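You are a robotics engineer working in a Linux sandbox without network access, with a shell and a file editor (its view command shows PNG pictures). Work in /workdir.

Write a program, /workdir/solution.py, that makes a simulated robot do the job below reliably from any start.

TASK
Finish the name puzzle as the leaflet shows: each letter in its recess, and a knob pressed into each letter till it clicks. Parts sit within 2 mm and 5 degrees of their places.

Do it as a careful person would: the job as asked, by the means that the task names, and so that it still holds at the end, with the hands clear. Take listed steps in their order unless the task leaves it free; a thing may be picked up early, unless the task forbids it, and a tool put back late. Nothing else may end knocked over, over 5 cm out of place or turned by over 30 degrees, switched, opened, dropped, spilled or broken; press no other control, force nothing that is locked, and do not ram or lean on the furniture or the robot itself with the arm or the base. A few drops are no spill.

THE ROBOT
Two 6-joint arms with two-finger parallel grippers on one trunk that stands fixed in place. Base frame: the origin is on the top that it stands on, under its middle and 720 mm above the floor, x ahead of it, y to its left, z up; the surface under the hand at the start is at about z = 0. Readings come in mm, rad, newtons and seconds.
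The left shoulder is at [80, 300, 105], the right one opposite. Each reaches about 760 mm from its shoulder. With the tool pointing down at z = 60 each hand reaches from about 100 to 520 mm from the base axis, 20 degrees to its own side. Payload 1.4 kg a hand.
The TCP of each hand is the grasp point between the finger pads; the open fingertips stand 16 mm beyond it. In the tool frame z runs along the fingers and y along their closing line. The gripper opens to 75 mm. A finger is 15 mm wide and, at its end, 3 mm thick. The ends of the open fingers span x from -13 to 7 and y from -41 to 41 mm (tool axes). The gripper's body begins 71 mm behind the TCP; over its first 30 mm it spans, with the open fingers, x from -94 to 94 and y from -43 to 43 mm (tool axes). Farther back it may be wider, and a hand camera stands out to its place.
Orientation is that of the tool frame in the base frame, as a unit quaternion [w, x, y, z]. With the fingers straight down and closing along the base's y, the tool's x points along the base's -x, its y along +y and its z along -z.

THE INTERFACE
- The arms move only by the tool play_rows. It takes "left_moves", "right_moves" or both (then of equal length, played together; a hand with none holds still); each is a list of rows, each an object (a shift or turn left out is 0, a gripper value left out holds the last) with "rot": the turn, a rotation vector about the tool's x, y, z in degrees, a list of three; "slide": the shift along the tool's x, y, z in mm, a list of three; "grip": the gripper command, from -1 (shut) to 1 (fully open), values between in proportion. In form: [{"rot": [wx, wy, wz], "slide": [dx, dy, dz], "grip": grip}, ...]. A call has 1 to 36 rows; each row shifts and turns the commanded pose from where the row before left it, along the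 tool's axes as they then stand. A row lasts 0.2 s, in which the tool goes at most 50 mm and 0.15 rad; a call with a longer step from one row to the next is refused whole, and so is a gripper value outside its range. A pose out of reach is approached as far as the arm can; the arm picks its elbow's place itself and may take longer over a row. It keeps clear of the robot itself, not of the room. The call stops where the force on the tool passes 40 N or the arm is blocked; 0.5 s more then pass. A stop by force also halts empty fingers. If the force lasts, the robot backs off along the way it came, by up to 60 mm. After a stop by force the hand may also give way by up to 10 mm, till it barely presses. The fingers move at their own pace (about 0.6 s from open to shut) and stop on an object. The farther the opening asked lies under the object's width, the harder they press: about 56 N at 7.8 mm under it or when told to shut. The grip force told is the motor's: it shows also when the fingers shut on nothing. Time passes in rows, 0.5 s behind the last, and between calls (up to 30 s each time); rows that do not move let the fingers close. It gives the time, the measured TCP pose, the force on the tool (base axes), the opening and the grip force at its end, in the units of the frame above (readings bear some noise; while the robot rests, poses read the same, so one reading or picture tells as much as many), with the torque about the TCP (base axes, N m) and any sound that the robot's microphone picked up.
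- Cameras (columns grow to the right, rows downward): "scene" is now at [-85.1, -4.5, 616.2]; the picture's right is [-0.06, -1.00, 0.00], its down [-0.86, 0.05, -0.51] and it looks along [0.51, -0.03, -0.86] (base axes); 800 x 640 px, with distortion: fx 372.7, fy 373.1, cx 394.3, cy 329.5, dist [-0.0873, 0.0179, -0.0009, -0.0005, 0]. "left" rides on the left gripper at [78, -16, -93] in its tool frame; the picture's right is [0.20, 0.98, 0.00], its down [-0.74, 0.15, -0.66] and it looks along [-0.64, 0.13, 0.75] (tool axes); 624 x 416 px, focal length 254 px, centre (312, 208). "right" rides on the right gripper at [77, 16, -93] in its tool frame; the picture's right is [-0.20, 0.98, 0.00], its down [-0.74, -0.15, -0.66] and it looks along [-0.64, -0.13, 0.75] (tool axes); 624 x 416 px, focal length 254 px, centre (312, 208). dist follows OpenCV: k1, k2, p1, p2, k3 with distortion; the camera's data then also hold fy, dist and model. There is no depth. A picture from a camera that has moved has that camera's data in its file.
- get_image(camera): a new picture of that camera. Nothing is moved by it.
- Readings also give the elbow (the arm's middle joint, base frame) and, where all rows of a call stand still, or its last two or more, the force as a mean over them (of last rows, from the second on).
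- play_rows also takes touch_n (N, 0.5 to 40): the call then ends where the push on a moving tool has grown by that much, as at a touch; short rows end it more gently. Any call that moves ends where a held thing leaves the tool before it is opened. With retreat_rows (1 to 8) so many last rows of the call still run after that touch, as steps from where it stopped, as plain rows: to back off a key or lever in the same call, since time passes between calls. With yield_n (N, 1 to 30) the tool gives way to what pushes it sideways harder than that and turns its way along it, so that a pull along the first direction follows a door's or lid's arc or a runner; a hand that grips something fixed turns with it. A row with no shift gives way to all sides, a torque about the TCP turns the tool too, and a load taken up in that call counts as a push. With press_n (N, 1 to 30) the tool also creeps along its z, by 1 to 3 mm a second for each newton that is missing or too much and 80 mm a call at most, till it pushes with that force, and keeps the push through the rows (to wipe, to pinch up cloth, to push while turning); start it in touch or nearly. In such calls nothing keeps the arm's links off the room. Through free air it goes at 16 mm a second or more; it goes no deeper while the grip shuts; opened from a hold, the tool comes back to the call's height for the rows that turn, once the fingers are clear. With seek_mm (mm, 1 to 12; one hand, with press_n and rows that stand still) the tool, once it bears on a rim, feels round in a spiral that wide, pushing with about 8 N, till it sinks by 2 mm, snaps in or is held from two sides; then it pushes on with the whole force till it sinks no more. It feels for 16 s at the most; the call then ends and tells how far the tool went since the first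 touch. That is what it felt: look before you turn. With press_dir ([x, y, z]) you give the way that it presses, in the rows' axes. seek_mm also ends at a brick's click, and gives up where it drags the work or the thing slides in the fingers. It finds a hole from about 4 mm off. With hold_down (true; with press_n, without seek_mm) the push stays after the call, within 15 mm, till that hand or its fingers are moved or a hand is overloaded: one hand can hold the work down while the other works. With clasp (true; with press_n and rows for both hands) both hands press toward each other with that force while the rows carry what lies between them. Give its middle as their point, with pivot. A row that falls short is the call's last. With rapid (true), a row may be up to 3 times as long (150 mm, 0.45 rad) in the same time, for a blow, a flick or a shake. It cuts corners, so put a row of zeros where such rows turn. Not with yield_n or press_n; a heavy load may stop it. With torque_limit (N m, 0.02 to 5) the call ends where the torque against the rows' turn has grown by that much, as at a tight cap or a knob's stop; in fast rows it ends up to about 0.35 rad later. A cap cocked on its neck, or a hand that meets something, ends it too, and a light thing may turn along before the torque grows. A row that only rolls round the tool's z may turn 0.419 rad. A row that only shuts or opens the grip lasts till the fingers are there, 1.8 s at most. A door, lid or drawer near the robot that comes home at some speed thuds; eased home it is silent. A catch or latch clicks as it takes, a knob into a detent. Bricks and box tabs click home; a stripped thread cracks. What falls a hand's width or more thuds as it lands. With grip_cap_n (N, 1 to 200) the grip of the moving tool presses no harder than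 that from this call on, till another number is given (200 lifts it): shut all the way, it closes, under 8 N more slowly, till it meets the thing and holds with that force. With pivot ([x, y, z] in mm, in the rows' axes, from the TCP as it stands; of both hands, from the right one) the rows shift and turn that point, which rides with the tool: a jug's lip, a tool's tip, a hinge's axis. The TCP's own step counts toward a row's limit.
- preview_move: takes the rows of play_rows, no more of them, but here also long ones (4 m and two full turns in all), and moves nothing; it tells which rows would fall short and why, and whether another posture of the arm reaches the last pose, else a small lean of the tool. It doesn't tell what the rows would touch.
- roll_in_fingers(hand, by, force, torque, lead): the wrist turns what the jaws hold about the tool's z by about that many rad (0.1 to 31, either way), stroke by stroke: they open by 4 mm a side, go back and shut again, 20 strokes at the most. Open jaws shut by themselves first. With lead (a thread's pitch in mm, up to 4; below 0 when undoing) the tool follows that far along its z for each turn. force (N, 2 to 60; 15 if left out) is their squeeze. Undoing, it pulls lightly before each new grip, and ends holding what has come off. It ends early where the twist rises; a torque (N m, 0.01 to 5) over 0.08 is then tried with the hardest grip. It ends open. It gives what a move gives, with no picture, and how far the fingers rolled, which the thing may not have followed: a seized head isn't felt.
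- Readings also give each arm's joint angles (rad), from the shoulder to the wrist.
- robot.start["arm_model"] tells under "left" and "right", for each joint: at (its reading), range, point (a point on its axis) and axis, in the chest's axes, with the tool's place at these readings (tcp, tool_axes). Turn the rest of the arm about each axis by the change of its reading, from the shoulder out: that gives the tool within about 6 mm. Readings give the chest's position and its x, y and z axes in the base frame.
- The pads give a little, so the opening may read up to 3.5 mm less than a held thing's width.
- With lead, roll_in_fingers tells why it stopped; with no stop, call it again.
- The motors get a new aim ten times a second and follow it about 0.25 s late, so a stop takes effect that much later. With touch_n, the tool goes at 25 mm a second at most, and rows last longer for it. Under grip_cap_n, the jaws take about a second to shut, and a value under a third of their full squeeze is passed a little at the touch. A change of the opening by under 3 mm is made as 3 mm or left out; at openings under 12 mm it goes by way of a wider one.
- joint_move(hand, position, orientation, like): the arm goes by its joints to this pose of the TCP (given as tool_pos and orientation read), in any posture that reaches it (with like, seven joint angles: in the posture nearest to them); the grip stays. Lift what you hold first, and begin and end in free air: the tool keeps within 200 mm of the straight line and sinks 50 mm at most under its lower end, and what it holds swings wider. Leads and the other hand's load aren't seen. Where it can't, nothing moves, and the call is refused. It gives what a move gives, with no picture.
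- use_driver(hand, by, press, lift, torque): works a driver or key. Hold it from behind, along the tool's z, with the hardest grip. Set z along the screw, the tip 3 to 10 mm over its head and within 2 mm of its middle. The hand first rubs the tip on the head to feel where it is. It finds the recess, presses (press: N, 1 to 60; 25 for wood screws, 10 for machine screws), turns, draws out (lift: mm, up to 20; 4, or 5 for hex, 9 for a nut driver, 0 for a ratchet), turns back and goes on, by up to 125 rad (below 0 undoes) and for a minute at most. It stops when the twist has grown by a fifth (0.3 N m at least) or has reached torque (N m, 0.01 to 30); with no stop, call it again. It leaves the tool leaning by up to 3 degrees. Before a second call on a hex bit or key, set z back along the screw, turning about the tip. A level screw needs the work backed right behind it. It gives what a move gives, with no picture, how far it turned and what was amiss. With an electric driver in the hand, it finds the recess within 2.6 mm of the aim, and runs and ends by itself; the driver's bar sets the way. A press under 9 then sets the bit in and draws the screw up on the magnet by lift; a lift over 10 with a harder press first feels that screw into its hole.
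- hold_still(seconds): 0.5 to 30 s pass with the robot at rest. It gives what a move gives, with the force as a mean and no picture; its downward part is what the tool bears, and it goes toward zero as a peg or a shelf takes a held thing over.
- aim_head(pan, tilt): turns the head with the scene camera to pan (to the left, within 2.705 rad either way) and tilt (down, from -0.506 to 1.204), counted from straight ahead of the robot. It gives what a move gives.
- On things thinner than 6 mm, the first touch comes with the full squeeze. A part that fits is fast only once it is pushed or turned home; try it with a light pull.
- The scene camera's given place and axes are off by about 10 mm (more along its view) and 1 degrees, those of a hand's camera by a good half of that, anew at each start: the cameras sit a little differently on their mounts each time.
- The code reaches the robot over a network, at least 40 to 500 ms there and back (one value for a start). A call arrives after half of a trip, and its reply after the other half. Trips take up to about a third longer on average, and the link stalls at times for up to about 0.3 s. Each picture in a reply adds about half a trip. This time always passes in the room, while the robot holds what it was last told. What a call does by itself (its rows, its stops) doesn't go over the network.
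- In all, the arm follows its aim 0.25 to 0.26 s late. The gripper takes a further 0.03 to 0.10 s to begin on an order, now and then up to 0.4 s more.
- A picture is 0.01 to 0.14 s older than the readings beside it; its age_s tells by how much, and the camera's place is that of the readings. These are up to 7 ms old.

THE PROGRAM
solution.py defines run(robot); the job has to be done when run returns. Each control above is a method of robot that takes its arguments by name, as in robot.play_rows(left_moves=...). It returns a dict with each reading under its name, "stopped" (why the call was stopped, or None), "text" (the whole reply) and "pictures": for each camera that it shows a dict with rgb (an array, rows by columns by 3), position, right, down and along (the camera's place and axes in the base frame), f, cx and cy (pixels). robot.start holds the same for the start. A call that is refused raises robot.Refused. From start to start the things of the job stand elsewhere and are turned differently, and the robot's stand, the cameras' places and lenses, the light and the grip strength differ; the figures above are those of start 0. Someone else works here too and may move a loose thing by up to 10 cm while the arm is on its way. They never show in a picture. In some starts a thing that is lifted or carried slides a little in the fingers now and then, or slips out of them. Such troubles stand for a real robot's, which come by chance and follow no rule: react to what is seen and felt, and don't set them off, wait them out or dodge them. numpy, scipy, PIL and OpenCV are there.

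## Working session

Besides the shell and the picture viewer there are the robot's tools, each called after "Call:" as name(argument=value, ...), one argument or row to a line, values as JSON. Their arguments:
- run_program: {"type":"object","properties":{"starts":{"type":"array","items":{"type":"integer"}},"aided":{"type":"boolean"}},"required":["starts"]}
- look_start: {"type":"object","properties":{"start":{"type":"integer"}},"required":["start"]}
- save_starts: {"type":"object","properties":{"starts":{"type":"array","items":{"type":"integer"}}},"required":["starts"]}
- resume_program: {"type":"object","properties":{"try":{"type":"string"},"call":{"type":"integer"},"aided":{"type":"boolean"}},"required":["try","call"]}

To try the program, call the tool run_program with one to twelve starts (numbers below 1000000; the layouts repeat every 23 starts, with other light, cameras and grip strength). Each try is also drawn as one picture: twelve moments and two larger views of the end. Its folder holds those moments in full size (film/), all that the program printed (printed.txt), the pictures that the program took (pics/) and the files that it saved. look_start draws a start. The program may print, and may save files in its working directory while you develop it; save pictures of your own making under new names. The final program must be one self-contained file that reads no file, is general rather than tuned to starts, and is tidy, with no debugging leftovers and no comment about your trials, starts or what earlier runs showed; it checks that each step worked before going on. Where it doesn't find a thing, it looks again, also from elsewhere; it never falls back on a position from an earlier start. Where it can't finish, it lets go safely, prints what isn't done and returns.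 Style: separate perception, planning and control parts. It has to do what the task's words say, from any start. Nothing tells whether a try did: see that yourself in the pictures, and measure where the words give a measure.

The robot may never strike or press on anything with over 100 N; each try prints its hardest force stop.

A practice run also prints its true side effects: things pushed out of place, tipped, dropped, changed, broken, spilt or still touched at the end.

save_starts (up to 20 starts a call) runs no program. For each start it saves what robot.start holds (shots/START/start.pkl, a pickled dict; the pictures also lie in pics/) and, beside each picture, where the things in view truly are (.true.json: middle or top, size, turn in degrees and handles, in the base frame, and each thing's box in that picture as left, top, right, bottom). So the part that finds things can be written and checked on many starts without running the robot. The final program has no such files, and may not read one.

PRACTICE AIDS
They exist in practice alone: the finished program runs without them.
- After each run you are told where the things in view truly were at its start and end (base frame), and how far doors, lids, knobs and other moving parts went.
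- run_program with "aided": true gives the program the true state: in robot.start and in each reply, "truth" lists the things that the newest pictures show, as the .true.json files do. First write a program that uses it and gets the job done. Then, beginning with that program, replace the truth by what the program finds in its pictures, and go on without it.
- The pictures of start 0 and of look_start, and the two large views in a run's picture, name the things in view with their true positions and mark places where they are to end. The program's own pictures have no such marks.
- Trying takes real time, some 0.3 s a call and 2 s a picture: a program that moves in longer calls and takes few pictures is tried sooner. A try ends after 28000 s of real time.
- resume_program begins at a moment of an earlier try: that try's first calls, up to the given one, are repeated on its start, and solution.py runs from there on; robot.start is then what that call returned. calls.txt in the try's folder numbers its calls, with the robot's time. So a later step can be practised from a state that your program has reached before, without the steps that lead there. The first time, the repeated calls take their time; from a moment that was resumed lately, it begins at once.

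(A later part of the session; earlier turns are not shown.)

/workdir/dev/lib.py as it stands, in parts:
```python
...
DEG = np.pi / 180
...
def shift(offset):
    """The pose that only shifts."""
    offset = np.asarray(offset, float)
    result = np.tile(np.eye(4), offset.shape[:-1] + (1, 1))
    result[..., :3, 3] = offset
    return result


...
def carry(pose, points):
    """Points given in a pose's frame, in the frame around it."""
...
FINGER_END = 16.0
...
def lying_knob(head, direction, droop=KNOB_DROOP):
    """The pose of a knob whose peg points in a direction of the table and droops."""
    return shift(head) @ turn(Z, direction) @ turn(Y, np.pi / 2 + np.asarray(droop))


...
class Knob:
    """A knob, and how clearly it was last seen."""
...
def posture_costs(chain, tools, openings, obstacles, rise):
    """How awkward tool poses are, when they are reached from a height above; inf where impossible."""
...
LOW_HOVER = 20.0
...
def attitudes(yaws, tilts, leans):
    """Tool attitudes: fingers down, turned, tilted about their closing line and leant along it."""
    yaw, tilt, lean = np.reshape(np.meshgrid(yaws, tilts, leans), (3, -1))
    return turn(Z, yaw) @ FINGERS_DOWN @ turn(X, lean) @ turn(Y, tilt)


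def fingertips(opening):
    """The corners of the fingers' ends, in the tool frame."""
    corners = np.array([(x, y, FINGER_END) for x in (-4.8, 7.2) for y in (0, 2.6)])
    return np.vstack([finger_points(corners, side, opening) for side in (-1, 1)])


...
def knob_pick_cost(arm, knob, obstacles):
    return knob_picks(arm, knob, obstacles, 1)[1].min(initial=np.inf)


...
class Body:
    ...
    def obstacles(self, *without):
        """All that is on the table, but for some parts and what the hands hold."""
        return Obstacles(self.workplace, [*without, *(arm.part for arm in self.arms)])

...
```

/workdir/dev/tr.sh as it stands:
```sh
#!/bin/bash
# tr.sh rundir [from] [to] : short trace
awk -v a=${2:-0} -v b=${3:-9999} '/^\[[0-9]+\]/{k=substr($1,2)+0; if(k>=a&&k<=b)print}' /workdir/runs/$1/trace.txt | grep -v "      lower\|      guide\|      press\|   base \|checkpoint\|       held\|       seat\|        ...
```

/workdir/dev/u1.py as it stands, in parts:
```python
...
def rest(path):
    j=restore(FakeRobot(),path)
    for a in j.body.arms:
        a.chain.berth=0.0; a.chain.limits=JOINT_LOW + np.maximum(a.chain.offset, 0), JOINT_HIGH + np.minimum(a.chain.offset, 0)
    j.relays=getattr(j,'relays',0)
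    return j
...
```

View /workdir/m1.png

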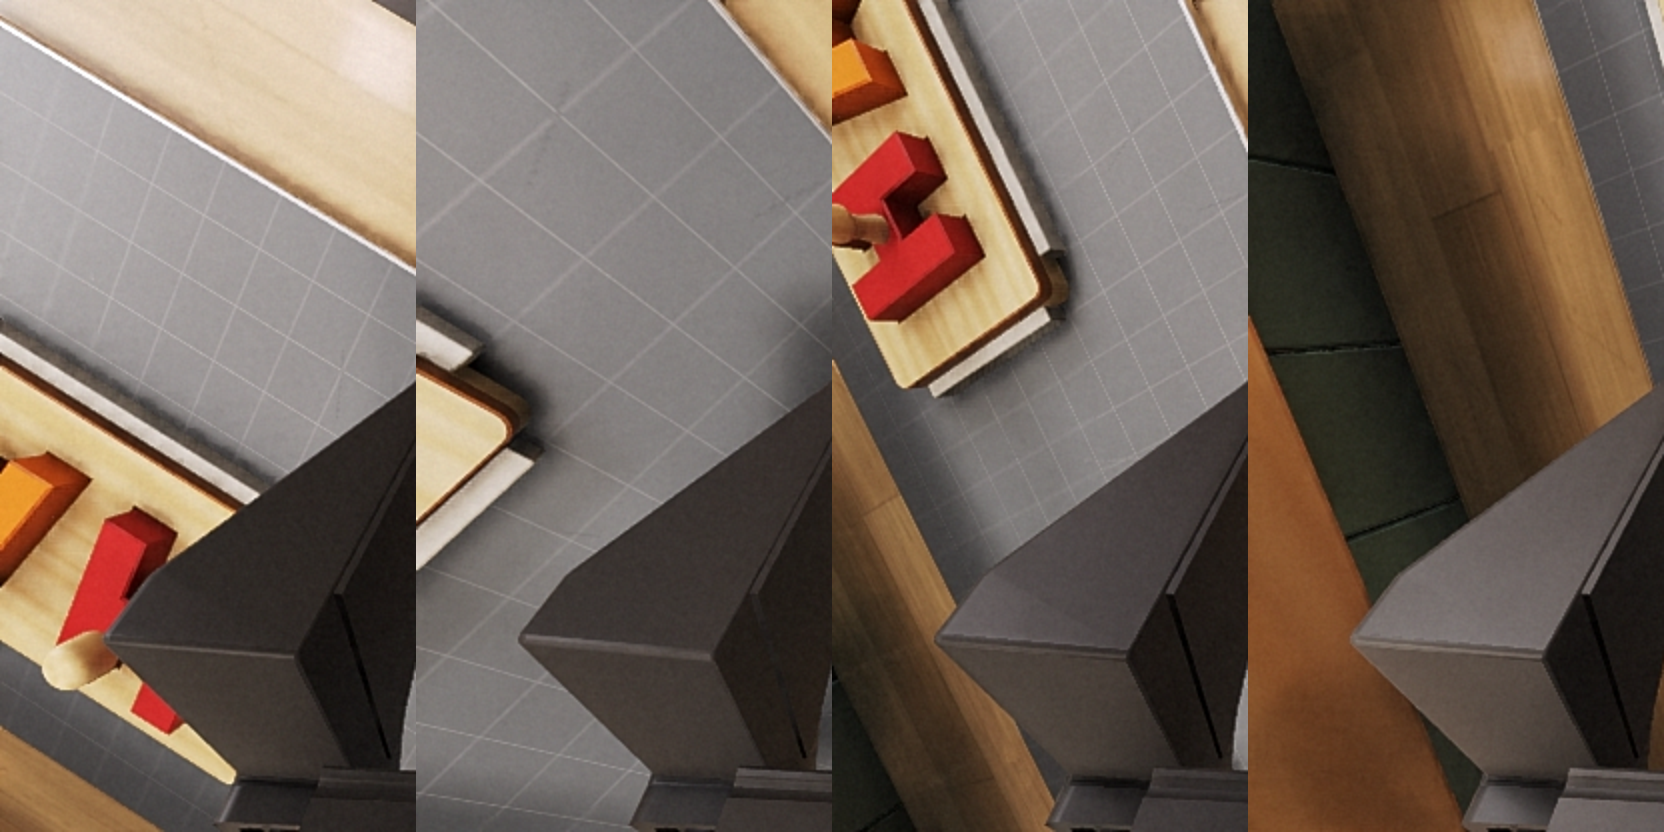

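```bash
cd /workdir/dev; cat > w2.py <<'E'
from u1 import *
j=rest('/workdir/runs/028_start75/ck1146.pkl')
W=j.workplace; k=W.knobs[0]; print([x.middle for x in W.knobs]); arm=j.body.arms[0]
ob=j.body.obstacles(k)
print('offset',arm.chain.offset/DEG)
# where can a lying knob be picked?
for d in (0,45,90,135,180,225,270,315):
    print('dir',d)
    for y in (300,340,380,400,420,440,460):
        row=[]
        for x in (90,100,105,110,115,120,125,130,135,140):
            kk=Knob(lying_knob(np.array([x,y,6.5]),d*DEG))
            c=knob_pick_cost(arm,kk,ob)
            row.append(f"{c:5.1f}")
        print(y,' '.join(row))
E
time python3 w2.py
```

```text
[array([111.38, 376.01,   5.65])]
offset [ 0.24 -0.09  0.61  0.7  -0.79  2.13]
dir 0
300   inf   inf   inf   inf   inf   inf   inf   inf   inf   inf
340   inf   inf   inf   inf   inf   8.9   8.0   7.4   7.0   7.1
380   inf   inf   inf   inf   inf   4.3   4.0   3.9   4.0   3.9
400   inf   inf   inf   inf   5.3   3.5   3.3   3.1   2.9   2.9
420   inf   inf   inf   8.1   4.7   3.3   2.8   2.5   2.3   2.2
440   3.5   3.5   3.4   3.1   2.9   2.7   2.5   2.4   2.3   2.2
460   2.2   2.2   2.2   2.2   2.2   2.2   2.1   2.1   2.0   2.0
dir 45
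300   inf   inf   inf   inf   inf   inf   inf   7.8   7.5   5.8
340   inf   inf   inf   inf   inf   inf   8.3   7.5   6.7   inf
380   inf   inf   inf   inf   inf   inf   8.7   6.8   6.4   6.6
400   inf   inf   inf   inf   inf   7.6   6.5   5.2   4.5   4.4
420   inf   inf   6.7   4.5   3.7   3.4   3.3   3.2   3.4   4.1
440   3.2   3.2   3.2   3.2   3.1   3.1   3.0   2.9   2.9   3.7
460   2.6   2.6   2.6   2.6   2.6   2.6   2.6   2.6   2.6   3.3
dir 90
300   inf   inf   inf   inf   inf   inf   inf   inf   8.7   8.6
340   inf   inf   inf   inf   inf   inf   8.2   6.5   6.0   5.5
380   inf   inf   inf   inf   inf   inf   5.8   4.9   4.0   3.9
400   inf   inf   inf   inf   inf   9.4   5.8   5.0   4.0   3.9
420   5.2   5.0   5.0   4.2   4.2   4.2   3.8   3.5   3.2   3.6
440   3.0   3.0   2.9   2.8   2.7   2.7   2.7   2.7   2.6   3.3
460   2.6   2.6   2.6   2.6   2.5   2.5   2.4   2.4   2.4   3.1
dir 135
300   inf   inf   inf   inf   inf   inf   inf   inf   6.1   inf
340   inf   inf   inf   inf   inf   inf   7.8   6.4   5.7   5.1
380   inf   inf   inf   inf   inf   5.7   4.8   3.8   3.6   3.6
400   inf   inf   inf   inf   inf   5.0   3.9   3.3   2.9   3.3
420   inf   inf   inf   7.5   4.6   3.7   2.7   2.2   2.1   2.9
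440   3.0   3.0   3.0   3.0   3.0   2.9   2.5   2.1   2.0   2.2
460   2.2   2.2   2.2   2.2   2.2   2.0   1.9   1.9   1.8   2.0
dir 180
300   inf   inf   inf   inf   inf   inf   inf   inf   inf   inf
340   inf   inf   inf   inf   inf   7.3   6.3   5.8   5.6   5.9
380   inf   inf   inf   inf   inf   3.7   3.4   3.0   3.0   3.0
400   inf   inf   inf   inf   5.3   2.9   2.5   2.1   2.0   2.0
420   inf   inf   inf   7.0   4.2   2.9   2.4   2.1   1.9   1.8
440   3.2   2.7   2.3   2.1   2.0   1.9   1.8   1.8   1.8   1.8
460   2.0   1.9   1.8   1.8   1.8   1.8   1.8   1.8   1.8   1.8
dir 225
300   inf   inf   inf   inf   inf   inf   inf   7.2   6.3   4.7
340   inf   inf   inf   inf   inf   inf   6.9   6.1   5.3   inf
380   inf   inf   inf   inf   inf   inf   7.1   5.3   5.0   5.2
400   inf   inf   inf   inf   inf   6.5   5.0   4.1   3.4   3.3
420   inf   inf   5.3   3.4   2.6   2.3   2.2   2.1   2.3   3.0
440   2.1   2.1   2.1   2.0   2.0   2.0   2.0   2.0   2.0   2.8
460   1.8   1.8   1.8   1.8   1.8   1.8   1.8   1.8   1.8   2.9
dir 270
300   inf   inf   inf   inf   inf   inf   inf   inf   9.0   9.2
340   inf   inf   inf   inf   inf   inf   7.6   5.6   5.1   4.4
380   inf   inf   inf   inf   inf   inf   5.5   4.7   3.7   3.6
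400   inf   inf   inf   inf   inf   8.7   5.5   4.5   3.7   3.5
420   4.4   4.2   4.2   3.4   3.3   3.3   3.2   2.8   2.3   2.8
440   1.9   1.9   1.9   1.9   1.9   1.8   1.8   1.8   1.8   2.6
460   1.8   1.8   1.8   1.7   1.7   1.7   1.7   1.8   1.8   2.6
dir 315
300   inf   inf   inf   inf   inf   inf   inf   inf   7.2   inf
340   inf   inf   inf   inf   inf   inf   8.3   7.5   6.5   6.2
380   inf   inf   inf   inf   inf   6.0   5.0   4.4   3.9   4.5
400   inf   inf   inf   inf   inf   5.6   4.3   3.6   3.2   4.1
420   inf   inf   inf   7.3   5.6   4.8   3.8   3.2   2.9   3.6
440   2.2   2.2   2.2   2.2   2.2   2.1   2.1   2.0   2.0   2.8
460   1.7   1.7   1.7   1.7   1.7   1.7   1.7   1.7   1.7   2.6
real	0m34.301s
user	0m31.630s
sys	0m1.770s
```

```bash
cd /workdir/dev; cat > w3.py <<'E'
from u1 import *
j=rest('/workdir/runs/028_start75/ck1146.pkl')
W=j.workplace; k=W.knobs[0]; arm=j.body.arms[0]
ob=j.body.obstacles(k)
def table(tilts,leans):
    yaws=np.arange(0,360,15)*DEG
    turns=attitudes(yaws,np.array(tilts)*DEG,np.array(leans)*DEG)
    Y_,T_,L_=np.reshape(np.meshgrid(yaws,np.array(tilts),np.array(leans)),(3,-1))
    for y in (180,200,220,240,260,280,300,320,340,360,380,400,420):
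        row=[]
        for x in (104,107,110,113,116,120,125):
            tools=shift([x,y,0])@turns@shift([-1.2,0,-FINGER_END])
            tips=carry(tools,fingertips(0))
            tools=shift(np.outer((-tips[...,2]).max(axis=1)+2,Z))@tools
            c=posture_costs(arm.chain,tools,np.zeros(len(turns)),ob,LOW_HOVER)
            i=c.argmin(); n=np.isfinite(c).sum()
            row.append(f"{n:3d}:{c[i]:4.1f} {Y_[i]/DEG:3.0f},{T_[i]:3.0f},{L_[i]:3.0f}" if n else ' '*20)
        print(y,'|'.join(row))
table([0,-15,-30],[0,-20,20,-32,32,-42,42])
print()
table([60,45,30,15,0,-15,-30,-45,-55,-65],[0,-20,20,-32,32,-42,42,-52,52])
E
time python3 w3.py
```

```text
180  81: 1.1 195,-15, 20| 83: 1.0 195,-15, 20| 86: 1.0 210,-15, 20| 93: 0.9 225,-15, 20| 98: 0.8 240,-30, 20|110: 0.7 240,-30, 20|116: 0.6 240,-30, 20
200                     |                    | 20: 1.8 255,-30, 32| 53: 1.4 255,-30, 32| 77: 1.2 255,-30, 32| 94: 0.9 255,-30, 32|102: 0.8 255,-30, 32
220                     |                    | 15: 2.0 270,  0, 32| 42: 1.5 255,-15, 32| 54: 1.3 255,-15, 32| 64: 1.0 255,-15, 32| 78: 0.8 255,-15, 32
240                     |  1: 2.5 270,  0, 32| 14: 1.9 270,  0, 32| 34: 1.5 270,  0, 32| 40: 1.3 270,  0, 32| 48: 1.1 270,  0, 32| 65: 0.9 270,  0, 32
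260                     |  1: 2.6 270,  0, 42|  9: 2.0 270,  0, 42| 24: 1.7 270,  0, 42| 34: 1.4 270,  0, 42| 42: 1.2 270,  0, 42| 52: 1.1 285,  0, 42
280                     |                    |                    | 14: 1.8 255,  0, 42| 20: 1.5 255,  0, 42| 29: 1.3 270,  0, 42| 41: 1.1 255,  0, 42
300                     |                    |                    |                    | 11: 1.8 270,  0, 42| 22: 1.5 270,  0, 42| 30: 1.2 270,  0, 42
320                     |                    |                    | 14: 1.8 285,  0, 42| 20: 1.5 285,  0, 42| 26: 1.3 285,  0, 42| 34: 1.1 300,  0, 42
340                     |                    |  4: 2.3 285,  0, 42| 17: 1.9 285,  0, 42| 28: 1.6 285,  0, 42| 38: 1.3 285,  0, 42| 46: 1.1  75,  0,-42
360                     |                    |  5: 2.3 285,  0, 42| 24: 1.9 285,  0, 42| 36: 1.6 285,  0, 42| 47: 1.3  90,-15,-42| 56: 1.0  60,  0,-42
380                     |                    |  3: 2.4 285,  0, 42| 26: 1.9 285,  0, 42| 45: 1.6  75,-15,-42| 62: 1.2  75,-15,-42| 71: 0.9  75,-15,-42
400                     |                    |  3: 2.3 285,  0, 32| 32: 1.9 285,  0, 32| 56: 1.5 105,-30,-32| 78: 1.1 105,-30,-32| 92: 0.9 105,-30,-32
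420 119: 1.2   0,-15, 20|121: 1.2   0,-15, 20|119: 1.2 345,-15, 20|120: 1.1 330,-15, 20|123: 1.0 315,  0, 20|126: 0.9 120,-30,-20|133: 0.7 120,-30,-20

180 161: 1.1 195,-15, 20|165: 1.0 195,-15, 20|169: 1.0 210,-15, 20|178: 0.9 225,-15, 20|181: 0.8 240,-30, 20|192: 0.7 240,-30, 20|197: 0.6 240,-30, 20
200                     |                    | 34: 1.8 255,-30, 32|111: 1.4 255,-30, 32|149: 1.2 255,-30, 32|165: 0.9 255,-30, 32|173: 0.8 255,-30, 32
220                     |                    | 23: 2.0 270,  0, 32| 81: 1.5 255,-15, 32| 99: 1.3 255,-15, 32|115: 1.0 255,-15, 32|135: 0.8 255,-15, 32
240                     |  1: 2.5 270,  0, 32| 20: 1.9 270,  0, 32| 64: 1.5 270,  0, 32| 73: 1.3 285, 15, 32| 83: 1.0 285, 15, 32|106: 0.9 270,  0, 32
260                     |  1: 2.6 270,  0, 42| 14: 1.9 285, 15, 32| 48: 1.5 285, 15, 32| 63: 1.3 285, 15, 32| 75: 1.0 285, 15, 32| 88: 1.0 285, 15, 32
280                     |                    |                    | 23: 1.7 270, 15, 42| 44: 1.5 255,  0, 42| 58: 1.3 270,  0, 42| 74: 1.1 255,  0, 42
300                     |                    |                    |                    | 20: 1.7 270, 15, 42| 52: 1.4  60, 15,-42| 65: 1.2 270,  0, 42
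320                     |                    |                    | 31: 1.8 285,  0, 42| 50: 1.5 285,  0, 42| 65: 1.3 285,  0, 42| 76: 1.1 300,  0, 42
340                     |                    |  9: 2.3 300, 15, 42| 43: 1.8 300, 15, 42| 67: 1.6 285,  0, 42| 86: 1.3 315, 15, 32| 94: 1.0  60, 15,-32
360                     |  1: 2.6 285, 15, 42| 12: 2.1 300, 15, 32| 52: 1.7 300, 15, 32| 81: 1.4 300, 15, 32|100: 1.1 300, 15, 32|112: 1.0  60, 15,-32
380                     |  2: 2.5 285, 15, 42| 11: 1.9 285, 15, 42| 54: 1.6 285, 15, 42| 93: 1.4 300, 15, 32|124: 1.1 300, 15, 32|141: 0.9 315, 15, 20
400                     |  1: 2.5 285, 15, 42| 10: 2.0 285, 15, 42| 62: 1.6 285, 15, 42|111: 1.4 285, 15, 42|153: 1.1 105,-30,-32|182: 0.9 105,-30,-32
420 250: 1.2   0,-15, 20|252: 1.2 345, 15, 20|256: 1.1 330, 15, 20|259: 1.0 330, 15, 20|266: 0.9 315, 15, 20|266: 0.8 315, 15, 20|278: 0.7 120,-30,-20
real	0m17.261s
user	0m15.201s
sys	0m1.261s
```

```bash
cd /workdir; for r in runs/028_start*; do echo "== $r $(wc -l < $r/calls.txt) calls"; grep "SETBACK\|STOPPED\|REFUSED" $r/trace.txt | cut -c1-110; grep "while\|left out" $r/printed.txt; done
```

```text
== runs/028_start71 1776 calls
[24] SETBACK the H is not seen lying in its recess
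[73] SETBACK the knob is not seen well in the fingers
[74] SETBACK a knob is no longer where it was
[113] SETBACK the knob is sliding out of the fingers
[126] STOPPED time_s: 2145.1
[126] SETBACK the left arm was stopped: stopped in row 1 (left hand): the force on the tool passed its limit a
== runs/028_start73 1264 calls
[66] SETBACK the knob is sliding out of the fingers
[75] SETBACK the fingers did not get hold of the knob
== runs/028_start75 1182 calls
[55] SETBACK a knob is no longer where it was
[90] STOPPED time_s: 1846.3
[90] SETBACK the left arm was stopped: out of reach
[90] REFUSED joint_move
[90] REFUSED joint_move
[91] SETBACK the knob can neither be taken nor pushed
[92] SETBACK the knob can neither be taken nor pushed
[93] SETBACK the knob can neither be taken nor pushed
[94] SETBACK the knob can neither be taken nor pushed
[95] SETBACK the knob can neither be taken nor pushed
[96] SETBACK the knob can neither be taken nor pushed
[97] SETBACK the knob can neither be taken nor pushed
[98] SETBACK the knob can neither be taken nor pushed
== runs/028_start77 1379 calls
[48] SETBACK the L is not seen well in the fingers
[97] SETBACK a knob is no longer where it was
== runs/028_start78 1413 calls
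[21] STOPPED time_s: 393.4
[21] SETBACK the left arm was stopped: stopped in row 8 (left hand): the held thing left the tool; the command
[46] SETBACK the L has slid too far in the fingers
[57] SETBACK the knob is sliding out of the fingers
[61] SETBACK a knob is no longer where it was
[80] SETBACK a knob is no longer where it was
[82] SETBACK the knob is not seen under the hand
[85] SETBACK the knob is not seen under the hand
[108] SETBACK a knob is no longer where it was
[110] SETBACK a knob is no longer where it was
== runs/028_start79 1344 calls
[22] SETBACK the A is not seen well in the fingers
== runs/028_start80 1431 calls
[87] SETBACK the knob is sliding out of the fingers
[89] SETBACK a knob is no longer where it was
[92] SETBACK a knob is no longer where it was
[94] SETBACK the knob is not seen under the hand
[98] SETBACK a knob is no longer where it was
[108] SETBACK the knob has swung in the fingers
== runs/028_start81 1230 calls
== runs/028_start82 1545 calls
[88] SETBACK the knob has swung in the fingers
[96] SETBACK a knob is no longer where it was
[101] SETBACK the knob is sliding out of the fingers
Setback while laying a part down: something lies where the knob was to go.
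== runs/028_start83 1237 calls
[44] SETBACK something is in the way of the fingers
[46] SETBACK something is in the way of the fingers
[86] SETBACK a knob is no longer where it was
[91] SETBACK a pose is beyond the right arm's reach
[97] SETBACK the knob has swung in the fingers
[98] SETBACK a knob is no longer where it was
Setback while laying a part down: a pose is beyond the right arm's reach.
Setback while freeing the right hand: a pose is beyond the right arm's reach.
Setback while laying a part down: something lies where the knob was to go.
== runs/028_start84 1347 calls
[73] SETBACK the knob has swung in the fingers
[85] SETBACK a knob is no longer where it was
Setback while laying a part down: something lies where the knob was to go.
== runs/028_start90 1538 calls
[52] SETBACK the L is not seen lying in its recess
[67] SETBACK the knob has swung in the fingers
[68] SETBACK a knob is no longer where it was
[81] SETBACK the A is not seen under the knob
```

```bash
cd /workdir; echo 71; dev/tr.sh 028_start71 122 130; grep -n "^\[126\]" runs/028_start71/trace.txt | cut -c1-150 | tail -32; echo 83;  dev/tr.sh 028_start83 87 100
```

```text
71
[122] held knob [-4.13 0.43 11.07] 11.72 -1.25 11.80
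[122] letter [-0.83 0.26 -1.25 -0.06 0.16 0.16] 0.89 85
[122] aim [-0.55 0.46 11.9 ] depth 0.00
[122] in -4.60 0 0
[122] HEARD snap
[122] ===== do_knob L 2036.40
[123] knob 0.69 [385.1 564.47 9.65] [-0.99 0.03 -0.12] 0
[123] push left [408.55 565.6 9.74] [351.55 565.6 9.74] [ 0.67 -0. -0.74]
[123] ===== do_knob L 2092.60
[124] stands [0.3 0.14 0. 0. 0. ]
[124] knob 0.68 [326.86 564.37 11.65] [-0.98 -0.14 -0.12] 0
[124] move left False 9.28 7.00 123.11 [-36.27 -9.95] [ 6.26 -0. 9.67]
[125] hover [-0.03 -2.27 -0.45 -1.07 0.77 -0.01]
[125] touch -0.64 0.00
[125] grip 11.80 13.00
[125] expected [7.8 0. 8.34] 123.54
[126] held knob [7.69 0.6 8.6 ] 128.68 2.75 11.50
[126] STOPPED time_s: 2145.1
[126] SETBACK the left arm was stopped: stopped in row 1 (left hand): the force on the tool passed its limit at 40 N (the readings are from after the 
[126] laid 0.35 [199.66 3.23 24.21]
[126] ===== do_knob L 2165.20
[127] knob 0.86 [188.47 12.63 11.65] [-0.73 0.67 -0.12] 0
[127] move left True 4.43 7.00 83.11 [0. 9.95] [ 1.2 0. 12.24]
[128] hover [ 0.13 0.8 -0.13 0.02 -1.11 0. ]
[128] touch 0.29 5.00
[128] grip 11.50 13.00
[128] expected [ 1.31 0. 12.02] 83.56
[129] held knob [ 1.66 -0.03 12.64] 84.73 0.44 11.50
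[129] pivot [181. -22. -11.] 43.00
[130] held knob [ 1.32 0.04 12.87] 82.94 0.61 11.50
[130] sighted L 0.86 88 [ 1.14 0.43 -1.37]
1619:[126]       held 0.63 31 0.85 [7.69 0.6  8.6 ] 128.68
1620:[126]       held 0.57 41 0.48 [8.89 2.03 8.43] -9.71
1621:[126]       held 0.66 29 0.79 [8.01 0.77 8.27] -39.20
1622:[126]    held knob [7.69 0.6  8.6 ] 128.68 2.75 11.50
1623:[126]       lower -3.00 [ -2.24   5.19 -21.73] 1.10 [0.18 1.03 0.18]
1624:[126]       lower 0.00 [ -1.65   3.25 -19.28] 0.60 [0.35 0.65 0.16]
1625:[126]       lower 0.00 [ -0.25  -0.11 -15.24] 1.40 [0.4  0.02 0.15]
1626:[126]       lower 0.00 [ -0.24  -1.53 -12.79] 0.70 [ 0.36 -0.1   0.02]
1627:[126]       lower 0.00 [ -0.89   0.52 -10.26] 1.70 [0.49 0.11 0.01]
1628:[126]       lower 0.00 [ 0.67 -1.75 -5.15] 1.20 [ 0.11 -0.05 -0.06]
1629:[126]       lower 0.77 [ 1.26 -0.55 -5.12] 1.30 [ 0.09  0.12 -0.11]
1630:[126]       lower 0.00 [ 0.13 -0.68 -4.09] 1.80 [ 0.25  0.07 -0.06]
1631:[126]       lower 0.78 [ 0.17 -0.59 -4.08] 3.50 [ 0.26  0.05 -0.09]
1632:[126]       lower 1.57 [ 0.35 -0.53 -4.07] 3.40 [ 0.25  0.05 -0.11]
1633:[126]       lower 2.18 [ 0.04 -0.64 -3.87] 3.90 [ 0.07 -0.19 -0.12]
1634:[126] STOPPED time_s: 2145.1
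1657:[126] SETBACK the left arm was stopped: stopped in row 1 (left hand): the force on the tool passed its limit at 40 N (the readings are from after
1658:[126]       lower -3.00 [  1.43  -2.17 -14.37] 1.10 [ 0.41 -0.7  -0.11]
1659:[126]       lower 0.00 [  1.12  -0.3  -11.17] 2.10 [ 0.28 -0.38 -0.04]
1660:[126]       lower 0.00 [ 0.38  0.68 -7.96] 1.60 [0.01 0.01 0.01]
1661:[126]       lower 0.00 [ 0.81 -0.41 -5.26] 0.40 [ 0.11 -0.15  0.1 ]
1662:[126]       lower 0.59 [-0.58 -0.6  -5.05] 2.30 [ 0.15 -0.03  0.29]
1663:[126]       lower 0.00 [-0.59 -0.01 -4.44] 1.90 [0.26 0.02 0.19]
1664:[126]       lower 0.91 [-0.06  0.73 -4.55] 2.50 [ 0.3   0.31 -0.01]
1665:[126]       lower 1.62 [ 0.02  0.8  -4.45] 3.30 [ 0.28  0.31 -0.06]
1666:[126]       lower 2.05 [-0.65  0.53 -4.08] 4.40 [ 0.25  0.14 -0.24]
1667:[126]       lower 3.10 [-0.84  0.4  -4.1 ] 6.20 [ 0.12  0.27 -0.17]
1668:[126]       lower 4.59 [-1.01  0.26 -4.05] 6.30 [ 0.04  0.48 -0.17]
1669:[126]       lower 6.87 [-0.17  0.68 -4.03] 8.20 [-0.    0.48 -0.26]
1670:[126]    laid 0.35 [199.66   3.23  24.21]
1671:[126] checkpoint 1603
1672:[126] ===== do_knob L 2165.20
83
[87] knob 0.70 [ 148.9 -233.35 5.65] [ 0.28 -0.95 -0.12] 0
[87] push right [ 158.88 -214.52 8.89] [ 148.38 -232.7 8.89] [-0.17 -0.3 -0.94]
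[87] ===== do_knob L 1735.80
[88] knob 0.79 [ 138.48 -239.07 5.65] [ 0.46 -0.88 -0.12] 0
[88] move right True 8.51 7.00 87.52 [ 0. 17.71] [ 1.2 -0. 14.4]
[89] hover [ 0.14 0.18 -0.42 1.03 -1.04 0.01]
[89] touch 0.84 5.00
[89] grip 12.60 13.00
[89] expected [ 1.64 0. 14.31] 87.60
[90] held knob [ 3.93 -1.12 14.45] -57.30 -3.17 12.60
[90] pivot [181. 0. -11.] 36.00
[91] held knob [ 2.14 -0.06 14.42] 88.00 1.86 11.50
[91] sighted L 0.00 0 [0. 0. 0.]
[91] SETBACK a pose is beyond the right arm's reach
[91] ===== do_knob L 1809.10
[92] knob 0.89 [ 292.37 -154.66 11.65] [-0.17 -0.98 -0.12] 0
[92] move right True 4.52 7.00 83.00 [0. 0.] [1.2 0. 9.5]
[93] hover [ 0.09 1.18 -0.47 -0. -0.31 -0. ]
[93] touch 0.22 5.00
[93] grip 11.50 13.00
[93] expected [1.5 0. 9.27] 83.27
[94] held knob [ 1.83 -0.2 9.39] 83.43 0.97 11.50
[94] pivot [ 40. -52. -11.] 43.00
[95] held knob [ 1.74 -0.2 9.78] 85.07 1.04 11.50
[95] sighted E 0.97 89 [-0.93 1.12 -0.94]
[96] held knob [-0.67 -0.1 9.54] 12.89 1.51 11.70
[97] held knob [-1.1 -1.83 9.29] -25.11 -2.13 11.70
[97] letter [ 0.68 -0.07 -0.57 0.02 -0.08 0.03] 0.92 76
[97] SETBACK the knob has swung in the fingers
[97] laid 6.14 [189.61 -0.21 29.43]
[97] ===== do_knob L 1914.10
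[98] knob 0.82 [181.11 -47.45 11.65] [-0.3 -0.94 -0.12] 0
[98] SETBACK a knob is no longer where it was
[98] ===== do_knob L 1941.30
[99] knob 0.94 [179.76 -46.55 11.65] [-0.3 -0.95 -0.12] 0
[99] knob 0.39 [287.87 77.6 23.65] [-0.99 0.08 -0.12] 0
[99] move right True 4.72 7.00 83.11 [ 0. -9.95] [ 1.2 -0. 12.24]
[100] hover [ 0.04 1.22 -0.05 0.21 -0.08 0. ]
[100] touch -0.25 5.00
[100] grip 11.50 13.00
[100] expected [ 0.65 0. 11.58] 83.15
```

```bash
cd /workdir; echo 84; dev/tr.sh 028_start84 68 76; echo 82; dev/tr.sh 028_start82 82 103; echo 90; dev/tr.sh 028_start90 62 69;  echo 80; dev/tr.sh 028_start80 102 110
```

```text
84
[68] knob 0.91 [192.07 -7.85 11.65] [-0.76 0.63 -0.12] 0
[68] move right True 3.72 7.00 75.00 [7.97 0. ] [ 0.09 -0. 10.12]
[69] hover [ 0.15 -0.87 -0.79 0.06 -0.36 0. ]
[69] touch 1.44 5.00
[69] grip 11.60 13.00
[69] expected [0.07 0. 9.98] 74.77
[70] held knob [ 0.91 -0.06 10.61] 78.77 2.28 11.60
[70] pivot [181. -22. -11.] 36.00
[71] held knob [ 0.5 0.05 11.14] 77.32 1.25 11.60
[71] sighted L 0.86 88 [0.47 0.48 0.17]
[72] held knob [-2.44 0.13 11.1 ] 6.84 -1.74 11.80
[73] held knob [-1.85 -1.26 11.16] -58.23 -1.57 11.80
[73] letter [-1.79 0.34 -0.99 -0.08 0.05 -0.09] 0.91 118
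[73] SETBACK the knob has swung in the fingers
[73] laid 12.44 [188.28 -19.88 23.54]
[73] ===== do_knob Z 1279.20
[74] stands [0. 0. 0.1 0. 0. ]
[75] stands [0. 0.08 0. 0. 0. ]
[75] knob 0.87 [174.32 -62.12 11.65] [-0.36 -0.93 -0.12] 0
[76] knob 0.86 [175.64 -62.32 11.65] [-0.35 -0.93 -0.12] 1
[76] knob 0.43 [112.47 102.72 5.65] [ 0.09 0.99 -0.12] 1
82
[82] knob 0.92 [191.44 -11.29 11.65] [-0.17 -0.98 -0.12] 0
[82] move right True 4.11 7.00 75.00 [ 7.97 -0. ] [ 0.09 -0. 10.12]
[83] hover [ 0.11 1.12 -0.32 0.1 -0.56 0. ]
[83] touch 0.96 5.00
[83] grip 12.00 13.00
[83] expected [ 0.19 0. 10.05] 75.09
[84] held knob [ 0.49 -0.27 10.23] 76.04 2.61 11.70
[84] pivot [ 0. -52. -11.] 36.00
[85] held knob [ 0.08 -0.12 10.7 ] 75.91 2.03 11.70
[85] sighted Z 0.86 70 [ 0.36 -0.98 -0.89]
[86] held knob [-1.57 -0.02 10.84] 11.15 1.03 11.70
[87] held knob [-1.95 -0.2 10.91] 12.66 1.85 11.70
[87] letter [ 0.61 0.81 -1.44 -0.01 0.07 -0.26] 0.96 109
[87] aim [-2.49 -1.68 20.41] depth 0.00
[88] held knob [-2.04 -1.27 10.59] -31.88 0.45 11.70
[88] letter [ 0.57 0.53 -1.53 -0.05 0.09 -0.23] 0.96 107
[88] SETBACK the knob has swung in the fingers
[88] laid 7.97 [182.93 -16.19 28.33]
[88] ===== do_knob E 1565.00
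[90] stands [0. 0. 0.03 0. 0. ]
[91] stands [0.13 0. 0. 0. 0. ]
[93] knob 0.70 [386.94 318.67 11.65] [ 0.82 -0.56 -0.12] 1
[95] knob 0.76 [387.53 319.37 11.65] [ 0.82 -0.55 -0.12] 1
[96] knob 0.53 [108.55 -45.6 5.65] [-0.03 -0.99 -0.12] 0
[96] searched 3 ['H', 'A', 'Z', 'E', 'L'] [(0.76, array([388., 319., 12.])), (0.53, array([109., -46., 6.]))]
[96] SETBACK a knob is no longer where it was
[96] ===== do_knob E 1643.40
[97] knob 0.62 [109.13 -44.66 5.65] [-0.07 -0.99 -0.12] 0
[97] move right True 4.59 7.00 75.11 [7.85 9.95] [ 0.1 0. 12.89]
[98] hover [ 0.17 -0.31 -0.66 0.96 -0.64 0.01]
[98] touch 1.39 5.00
[98] grip 11.50 13.00
[98] expected [ 1.13 0. 12.77] 74.96
[99] held knob [ 1.36 0.16 13.18] 83.51 0.62 11.50
[99] pivot [ 20. -52. -11.] 43.00
[100] held knob [ 0.69 0.01 13.81] 78.65 1.44 11.50
[100] sighted Z 0.82 71 [ 0.95 -1.85 -0.35]
[101] held knob [-0.19 0.16 14.11] 13.72 0.67 11.50
[101] SETBACK the knob is sliding out of the fingers
[101] laid -0.05 [199.93 -12.75 38.43]
[101] ===== do_knob E 1734.70
[102] knob 0.93 [190.64 -9.42 11.65] [-0.99 -0.07 -0.12] 0
[102] move right True 4.79 7.00 83.00 [0. 0.] [ 1.2 -0. 9.5]
[103] hover [ 0.08 -0.72 0.03 -0.12 -1.28 -0. ]
[103] touch 1.10 5.00
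[103] grip 11.50 13.00
[103] expected [3.71 0. 9.26] 82.98
90
[62] hover [-0.32 2.25 2. -0.25 0.61 -0. ]
[62] touch 1.97 5.00
[62] grip 11.80 13.00
[62] expected [-2.38 0. 10.18] 55.91
[63] held knob [-2.36 -0.04 10.53] 52.44 0.97 11.80
[63] pivot [181. -22. -11.] 22.00
[64] held knob [-2.77 -0. 11.12] 49.59 1.21 11.80
[64] sighted L 0.90 75 [-0.94 1.13 -0.35]
[65] held knob [-3.77 -0.22 11.21] -1.62 0.15 11.70
[66] held knob [-4. -0.22 11.35] -1.12 -0.26 11.70
[66] letter [-1.01 1.24 -0.91 -0.04 0.07 0.05] 0.98 120
[66] aim [-1.66 -4.17 23.46] depth 0.00
[67] held knob [-4.57 -0.19 11.29] 20.08 1.25 11.70
[67] letter [ 0.03 1.48 -0.53 -0.06 0.1 -0.2 ] 0.98 98
[67] SETBACK the knob has swung in the fingers
[67] laid 3.37 [195.05 -6.98 36.03]
[67] ===== do_knob H 1196.70
[68] knob 0.82 [231.4 26.39 11.65] [ 0.8 0.59 -0.12] 0
[68] SETBACK a knob is no longer where it was
[68] ===== do_knob H 1221.50
[69] knob 0.80 [232.21 24.28 11.65] [ 0.85 0.51 -0.12] 0
[69] move left True 3.18 7.00 59.00 [23.3 -0. ] [-2.05 0. 11.33]
80
[102] held knob [-0.16 -1.42 10.7 ] -14.33 2.70 11.50
[102] sighted L 0.86 18 [0.58 0.16 0.09]
[103] held knob [-0.94 -0.28 10.41] -51.57 -0.38 11.50
[103] pivot [181. 0. -11.] 29.00
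[104] held knob [ 0.18 -1.07 10.39] -22.59 2.34 11.50
[104] sighted L 0.00 0 [0. 0. 0.]
[105] held knob [ 4.41 -0.83 10.82] -67.26 -2.71 11.50
[105] pivot [181. 0. -11.] 50.00
[106] held knob [ 3.71 -1.19 10.64] -65.07 -1.23 11.50
[106] sighted L 0.00 0 [0. 0. 0.]
[107] held knob [ 2. -1.3 10.23] 10.42 1.06 11.50
[108] held knob [ 1.33 -1.19 10.13] -56.01 -2.28 11.50
[108] letter [-1.11 -0.8 -0.63 -0.02 -0.09 -0.05] 0.93 77
[108] SETBACK the knob has swung in the fingers
[108] laid 0.38 [197.77 -17.05 23.54]
[108] ===== do_knob L 2391.40
[109] knob 0.90 [199.58 -26.91 11.65] [ 0.64 -0.76 -0.12] 0
[109] move right True 4.09 7.00 83.00 [ 0. -0.] [ 1.2 -0. 9.5]
[110] hover [ 0.2 0.95 -0.95 0.24 -1.64 0. ]
[110] touch 0.47 5.00
[110] grip 11.50 13.00
[110] expected [1.37 0. 9.48] 82.75
```

```bash
cd /workdir; cat dev/src/45_knobs.py; grep -h "^\[73\]" runs/028_start84/trace.txt | grep held;  grep -h "^\[88\]" runs/028_start82/trace.txt | grep held; grep -h "^\[97\]\|^\[90\]" runs/028_start83/trace.txt | grep held;  grep -h "^\[10[1-8]\]" runs/028_start80/trace.txt | grep held
```

```text
# ======================================================================================
# Perception: knobs
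# ======================================================================================


def knob_surface():
    """Rows (z, radius, slant of the normal) along a knob's profile, its rims included."""
    steps = np.diff(KNOB_PROFILE, axis=0)
    slants = np.arctan2(-steps[:, 1], steps[:, 0])
    rows = [(*(corner + share * step), slant) for corner, step, slant in zip(KNOB_PROFILE, steps, slants)
            for share in np.arange(0.2, length(step), 0.4) / length(step)]
    rims = zip(KNOB_PROFILE, np.r_[-np.pi / 2, slants], np.r_[slants, np.pi / 2])
    return np.array(rows + [(*corner, slant) for corner, first, last in rims for slant in np.arange(first, last, 0.02)])


KNOB_SURFACE = knob_surface()


def knob_outline(eye):
    """Points, directions and normals of a knob's outline for an eye in its frame."""
    z, radius, slant = np.tile(KNOB_SURFACE, (2, 1)).T
    cosine = (radius - np.tan(slant) * (eye[2] - z)) / max(length(eye[:2]), 1e-6)
    around = np.arctan2(eye[1], eye[0]) + np.repeat([-1, 1], len(z) // 2) * np.arccos(np.clip(cosine, -1, 1))
    outward = np.c_[np.cos(around), np.sin(around)]
    points = at_height(outward * radius[:, None], z)[np.abs(cosine) < 1]
    normals = at_height(outward * np.cos(slant)[:, None], np.sin(slant))[np.abs(cosine) < 1]
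    spaced = np.unique(np.round(points / 1.3) @ [1, 100, 10000], return_index=True)[1]
    points, normals = points[spaced], normals[spaced]
    sights = unit(eye - points)
    ray = (points + 0.4 * normals)[:, None] + np.arange(-24, 25, 1.5)[:, None] * sights[:, None]
    free = np.all(length(ray[..., :2]) > np.interp(ray[..., 2], *KNOB_PROFILE.T, left=0, right=0), axis=1)
    return points[free], np.cross(normals, sights)[free], normals[free]


def opponents(image):
    """A picture's brightness, and how much each pixel is warm and is green."""
    return np.log(image + 25) @ np.array([(1 / 3, 1.5, -0.75), (1 / 3, 0, 1.5), (1 / 3, -1.5, -0.75)], np.float32)


def edge_field(image, floor):
    """The directions of edges, doubled, as vectors whose length is near 1 on a clear edge."""
    down, right = np.gradient(image, axis=(0, 1))
    energy = (down ** 2 + right ** 2).sum(2)
    doubled = np.dstack([(right ** 2 - down ** 2).sum(2), (2 * right * down).sum(2)])
    return (doubled / (0.6 * energy + 0.4 * blurred(energy, 2) + floor ** 2)[..., None]).astype(np.float32)


def sharp_edges(view):
    """The field of sharp edges, less the even grain of the wood."""
    channels = opponents(view.rgb)
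    field = edge_field(blurred(channels, 0.8) - blurred(channels, 3), 0.02) * (view.hidden == 0)[..., None]
    return field - blurred(field, 8)


def doubled(normals):
    return np.c_[normals[:, 0] ** 2 - normals[:, 1] ** 2, 2 * normals.prod(1)]


def match_knob(view, field, poses, radius):
    """The best score of some knob poses, each slid within a radius, with that pose and its slide in pixels."""
    middle = carry(poses[0], KNOB_MIDDLE)
    reach, half = (int(size * view.scale(middle)) + 1 for size in (radius, 26))
    centre = np.round(view.pixels(middle)).astype(int)
    patch = cv2.warpAffine(field, np.c_[np.eye(2), reach + half - centre], (2 * (reach + half) + 1,) * 2)
    matches = []
    for pose in poses:
        pixels, normals = view.edge_normals(pose, *knob_outline(carry(invert(pose), view.eye)))
        columns, rows = np.clip(np.round(pixels).astype(int) - centre + half, 0, 2 * half).T
        template = np.zeros((2 * half + 1, 2 * half + 1, 2), np.float32)
        np.add.at(template, (rows, columns), doubled(normals))
        _, total, _, corner = cv2.minMaxLoc(cv2.matchTemplate(patch, template, cv2.TM_CCORR))
        matches.append((total - 0.22 * len(pixels), total / len(pixels), pose, np.array(corner) - reach))
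    return max(matches, key=lambda match: match[0])[1:]


def fit_knob(view, pose, reaches, prior, expected=None):
    """Fit a knob to the edges around it."""
    def measure(pose, reach):
        points, along, outward = knob_outline(carry(invert(pose), view.eye))
        keep = view.sees(carry(pose, points))
        pixels, normals = view.edge_normals(pose, points[keep], along[keep], outward[keep])
        across = slopes(view.smooth, pixels, normals, reach)
        offsets, peaks = strongest(np.hypot(length(across), 2 * (across[..., 0] - across[..., 2])))
        return Edges(points[keep], normals, offsets, peaks > 4, np.ones(keep.sum()))
    return fit_pose(view, pose, measure, reaches, prior, expected)


def knob_agreement(view, field, pose):
    """The points of a knob's outline that are in sight, and how well the picture's edges follow each."""
    points, along, outward = knob_outline(carry(invert(pose), view.eye))
    pixels, normals = view.edge_normals(pose, points, along, outward)
    agreement = np.max([(lookup(field, pixels + step * normals) * doubled(normals)).sum(1) for step in (-0.6, 0, 0.6)], axis=0)
    return points[view.shows(pixels)], np.minimum(agreement, 1)[view.shows(pixels)]


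def knob_likeness(view, field, pose):
    """How clearly a knob shows at a pose: it has edges on all sides and the colour of wood."""
    points, agreement = knob_agreement(view, field, pose)
    sideways = points @ np.cross(Z, carry(invert(pose), view.eye)) > 0
    quarters = 2 * (points[:, 2] > KNOB_MIDDLE[2] - 2) + sideways
    scores = np.sort([agreement[quarters == quarter].sum() / max((quarters == quarter).sum(), 4) for quarter in range(4)])
    red, green, blue = np.percentile(lookup(view.smooth, view.pixels(carry(pose, np.outer(np.arange(-3, 19), Z)))), 30, axis=0)
    wooden = red > 40 and 0.25 < blue / red < 0.93 and 0.2 < (green - blue) / (red - blue) < 0.95
    return (scores.mean() + scores[:2].mean()) / 2 * wooden


def knob_spots(view, workplace, near, radius):
    """Places within a radius where edges of many directions lie close together, the likeliest first."""
    frame = shift(at_height(near, BOARD_TOP + 4))
    flat, seen = view.flattened(view.smooth, frame, (radius, radius))
    field = edge_field(blurred(opponents(flat), 1.2), 0.02) * cv2.erode(seen.astype(np.uint8), np.ones((5, 5)))[..., None]
    corners = blurred(length(field), 8) - length(blurred(field, 8))
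    rows, columns = np.nonzero((corners == cv2.dilate(corners, np.ones((25, 25)))) & (corners > 0.05) & seen)
    spots = place(frame) + at_height(np.c_[columns, rows][np.argsort(-corners[rows, columns])] - radius, 0)
    steep = view.eye[2] - spots[:, 2] > 0.5 * length(view.eye - spots)
    return spots[steep & workplace.in_work_area(spots)]


def settled(view, pose, workplace):
    """A lying knob's pose, moved along the lines of sight till it rests on the floor, where that is even."""
    ends = carry(pose, np.outer([0, KNOB_SHOULDER], Z))
    floors = np.r_[workplace.floor(ends, -2), workplace.floor(ends, 2)]
    if np.ptp(floors) > 0:
        return pose
    head, shoulder = view.on_plane(view.pixels(ends), floors[0] + HEAD_RADIUS - [0, KNOB_SHOULDER * np.sin(KNOB_DROOP)])
    return lying_knob(head, np.arctan2(*(shoulder - head)[1::-1]))


def find_standing_knob(view, field, mouth):
    """The knob that stands in a hole; its clarity is low if there is none."""
    pose = standing_knob(mouth)
    if not view.sees(carry(pose, Knob.shell)).all():
        return Knob(pose, 0.0)
    slide = match_knob(view, field, pose[None], 5)[2]
    ends = view.on_plane(view.pixels(place(pose)) + np.array([0 * slide, slide]), pose[2, 3])
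    fit = fit_knob(view, shift(ends[1] - ends[0]) @ pose, (2, 2), trust((3, 3, 0.7), 0.01))
    return Knob(fit.pose, knob_likeness(view, field, fit.pose))


def find_knobs(view, workplace, near, radius, on_base=False):
    """The loose knobs that stand in the stands, or lie within a radius of a place."""
    field, found = sharp_edges(view), []
    standing = [find_standing_knob(view, field, mouth) for mouth in workplace.stands]
    if any(knob.clarity for knob in standing): trace("   stands", np.array([knob.clarity for knob in standing]))  #DEV
    kept = [knob for knob in standing if knob.clarity > 0.5]
    for knob in kept:
        view.hide_part(knob)
    view.hide_things(workplace, base_too=not on_base)
    field = sharp_edges(view)
    for spot in knob_spots(view, workplace, near, radius)[:40 if on_base else 16]:
        middle = view.on_plane(view.pixels(spot), workplace.floor(spot) + HEAD_RADIUS - 0.8)
        score, pose, slide = match_knob(view, field, lying_knob(middle, np.arange(0, 360, 12) * DEG) @ shift(-KNOB_MIDDLE), 17)
        if score > 0.3:
            ends = view.on_plane(view.pixels(middle) + np.array([0 * slide, slide]), middle[2])
            fit = fit_knob(view, shift(ends[1] - ends[0]) @ pose, (3, 2, 2), trust((3, 5, 5), (0.3, 0.15, 0.01)))
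            found.append(Knob(settled(view, fit.pose, workplace), knob_likeness(view, field, fit.pose)))
    for knob in sorted(found, key=lambda knob: -knob.clarity):
        if knob.clarity > 0.39 and all(length(knob.middle - other.middle) > 14 for other in kept):
            kept.append(knob)
    return kept


def find_knob_again(view, expected):
    """The pose of a knob that is still within some mm of where it was, at the same height; or None."""
    field = sharp_edges(view)
    slide = match_knob(view, field, expected[None], 5)[2]
    ends = view.on_plane(view.pixels(place(expected)) + np.array([0 * slide, slide]), expected[2, 3])
    prior = trust_moved(trust((3, 3, 0.3), (0.03, 0.03, 0.1)), shift(-place(expected)) @ expected) + trust(100, (1, 1, 0.01))
    fit = fit_knob(view, shift(ends[1] - ends[0]) @ expected, (3, 2, 2), prior)
    agreement = knob_agreement(view, field, fit.pose)[1]
    trace("      again", agreement.mean(), len(agreement), fit.support)  #DEV
    return fit.pose if len(agreement) >= 20 and agreement.mean() > 0.36 else None


def find_held_knob(view, tool, expected):
    """The pose in the tool's frame of a knob between the fingers, however it has swung; or None."""
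    field, head = sharp_edges(view), shift(place(expected) * [1, 0, 1])
    found = []
    for swings, radius, bonus in ((np.array([swing_of(expected)]), 1.5, 2), (np.arange(-12, 113, 4) * DEG, 4, 0),
                                  (np.arange(-96, -12, 8) * DEG, 3, 0)):
        _, pose, slide = match_knob(view, field, tool @ head @ turn(Y, swings), radius)
        slid = shift(view.pose[:3, :2] @ slide / view.scale(place(pose))) @ pose
        prior = trust_moved(trust((1.8, 0.7, 0.8), 1), turn(Y, swing_of(invert(tool) @ pose))) + trust(100, (0.08, 0.2, 0.01))
        fit = fit_knob(view, slid, (2, 2, 2), prior, pose)
        agreement = knob_agreement(view, field, fit.pose)[1]
        trace("      held", agreement.mean(), len(agreement), fit.support, place(invert(tool) @ fit.pose), swing_of(invert(tool) @ fit.pose) / DEG)  #DEV
        found.append(((agreement - 0.3).sum() + bonus, agreement.mean(), invert(tool) @ fit.pose))
    _, clearness, held = max(found, key=lambda option: option[0])
    return held if clearness > 0.35 else None


[73]       held 0.40 47 0.70 [-2.73 -0.54 10.95] 8.10
[73]       held 0.55 25 0.88 [ 3.3  -0.55 11.78] -22.54
[73]       held 0.61 32 0.57 [-1.85 -1.26 11.16] -58.23
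[73]    held knob [-1.85 -1.26 11.16] -58.23 -1.57 11.80
[88]       held 0.48 50 0.63 [-2.12 -0.1  11.08] 14.83
[88]       held 0.50 50 0.53 [-1.92 -1.46 10.69] 0.40
[88]       held 0.72 27 0.68 [-2.04 -1.27 10.59] -31.88
[88]    held knob [-2.04 -1.27 10.59] -31.88 0.45 11.70
[90]       held 0.26 58 0.54 [ 2.3  -1.05 14.27] 99.32
[90]       held 0.43 45 0.71 [ 2.22 -1.26 14.14] -7.41
[90]       held 0.52 38 0.67 [ 3.93 -1.12 14.45] -57.30
[90]    held knob [ 3.93 -1.12 14.45] -57.30 -3.17 12.60
[97]       held 0.52 43 0.82 [-1.04 -0.23  9.68] 13.81
[97]       held 0.68 31 0.67 [-3.19 -2.22  8.74] -16.61
[97]       held 0.68 35 0.61 [-1.1  -1.83  9.29] -25.11
[97]    held knob [-1.1  -1.83  9.29] -25.11 -2.13 11.70
[101]       held 0.19 56 0.32 [-0.44 -2.08 10.61] 52.66
[101]       held 0.78 36 0.67 [-1.19 -1.73 10.59] -17.01
[101]       held 0.66 29 0.52 [ 0.06 -1.52 10.73] -23.92
[101]    held knob [-1.19 -1.73 10.59] -17.01 2.28 11.50
[102]       held 0.66 36 0.42 [-0.16 -1.42 10.7 ] -14.33
[102]       held 0.53 26 0.47 [-0.09 -0.8  10.81] -14.61
[102]       held 0.67 29 0.71 [ 1.83 -1.22 10.96] -59.58
[102]    held knob [-0.16 -1.42 10.7 ] -14.33 2.70 11.50
[103]       held 0.29 53 0.26 [-0.02 -0.18 10.51] 16.36
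[103]       held 0.35 26 0.55 [-0.6  -0.37 10.71] -11.37
[103]       held 0.53 20 0.67 [-0.94 -0.28 10.41] -51.57
[103]    held knob [-0.94 -0.28 10.41] -51.57 -0.38 11.50
[104]       held 0.62 20 0.65 [ 0.61 -0.68 10.63] -53.77
[104]       held 0.70 19 0.77 [ 0.18 -0.4  10.41] -23.01
[104]       held 0.78 28 0.63 [ 0.18 -1.07 10.39] -22.59
[104]    held knob [ 0.18 -1.07 10.39] -22.59 2.34 11.50
[105]       held 0.26 45 0.36 [ 0.94 -0.23 10.4 ] 0.79
[105]       held 0.38 33 0.32 [ 0.99 -0.41 10.27] -5.24
[105]       held 0.60 35 0.76 [ 4.41 -0.83 10.82] -67.26
[105]    held knob [ 4.41 -0.83 10.82] -67.26 -2.71 11.50
[106]       held 0.50 36 0.77 [ 3.71 -1.19 10.64] -65.07
[106]       held 0.49 35 0.40 [ 1.15 -1.38 10.21] -11.30
[106]       held 0.80 17 0.78 [ 1.23  0.24 10.13] -26.79
[106]    held knob [ 3.71 -1.19 10.64] -65.07 -1.23 11.50
[107]       held 0.38 53 0.44 [ 2.   -1.3  10.23] 10.42
[107]       held 0.35 47 0.46 [ 0.61 -0.25  9.76] 15.56
[107]       held 0.36 16 0.60 [0.07 0.13 9.76] -37.24
[107]    held knob [ 2.   -1.3  10.23] 10.42 1.06 11.50
[108]       held 0.26 41 0.45 [ 1.25 -0.4  10.02] 8.66
[108]       held 0.56 34 0.56 [-1.38 -1.08  9.29] -14.16
[108]       held 0.72 24 0.65 [ 1.33 -1.19 10.13] -56.01
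[108]    held knob [ 1.33 -1.19 10.13] -56.01 -2.28 11.50
```

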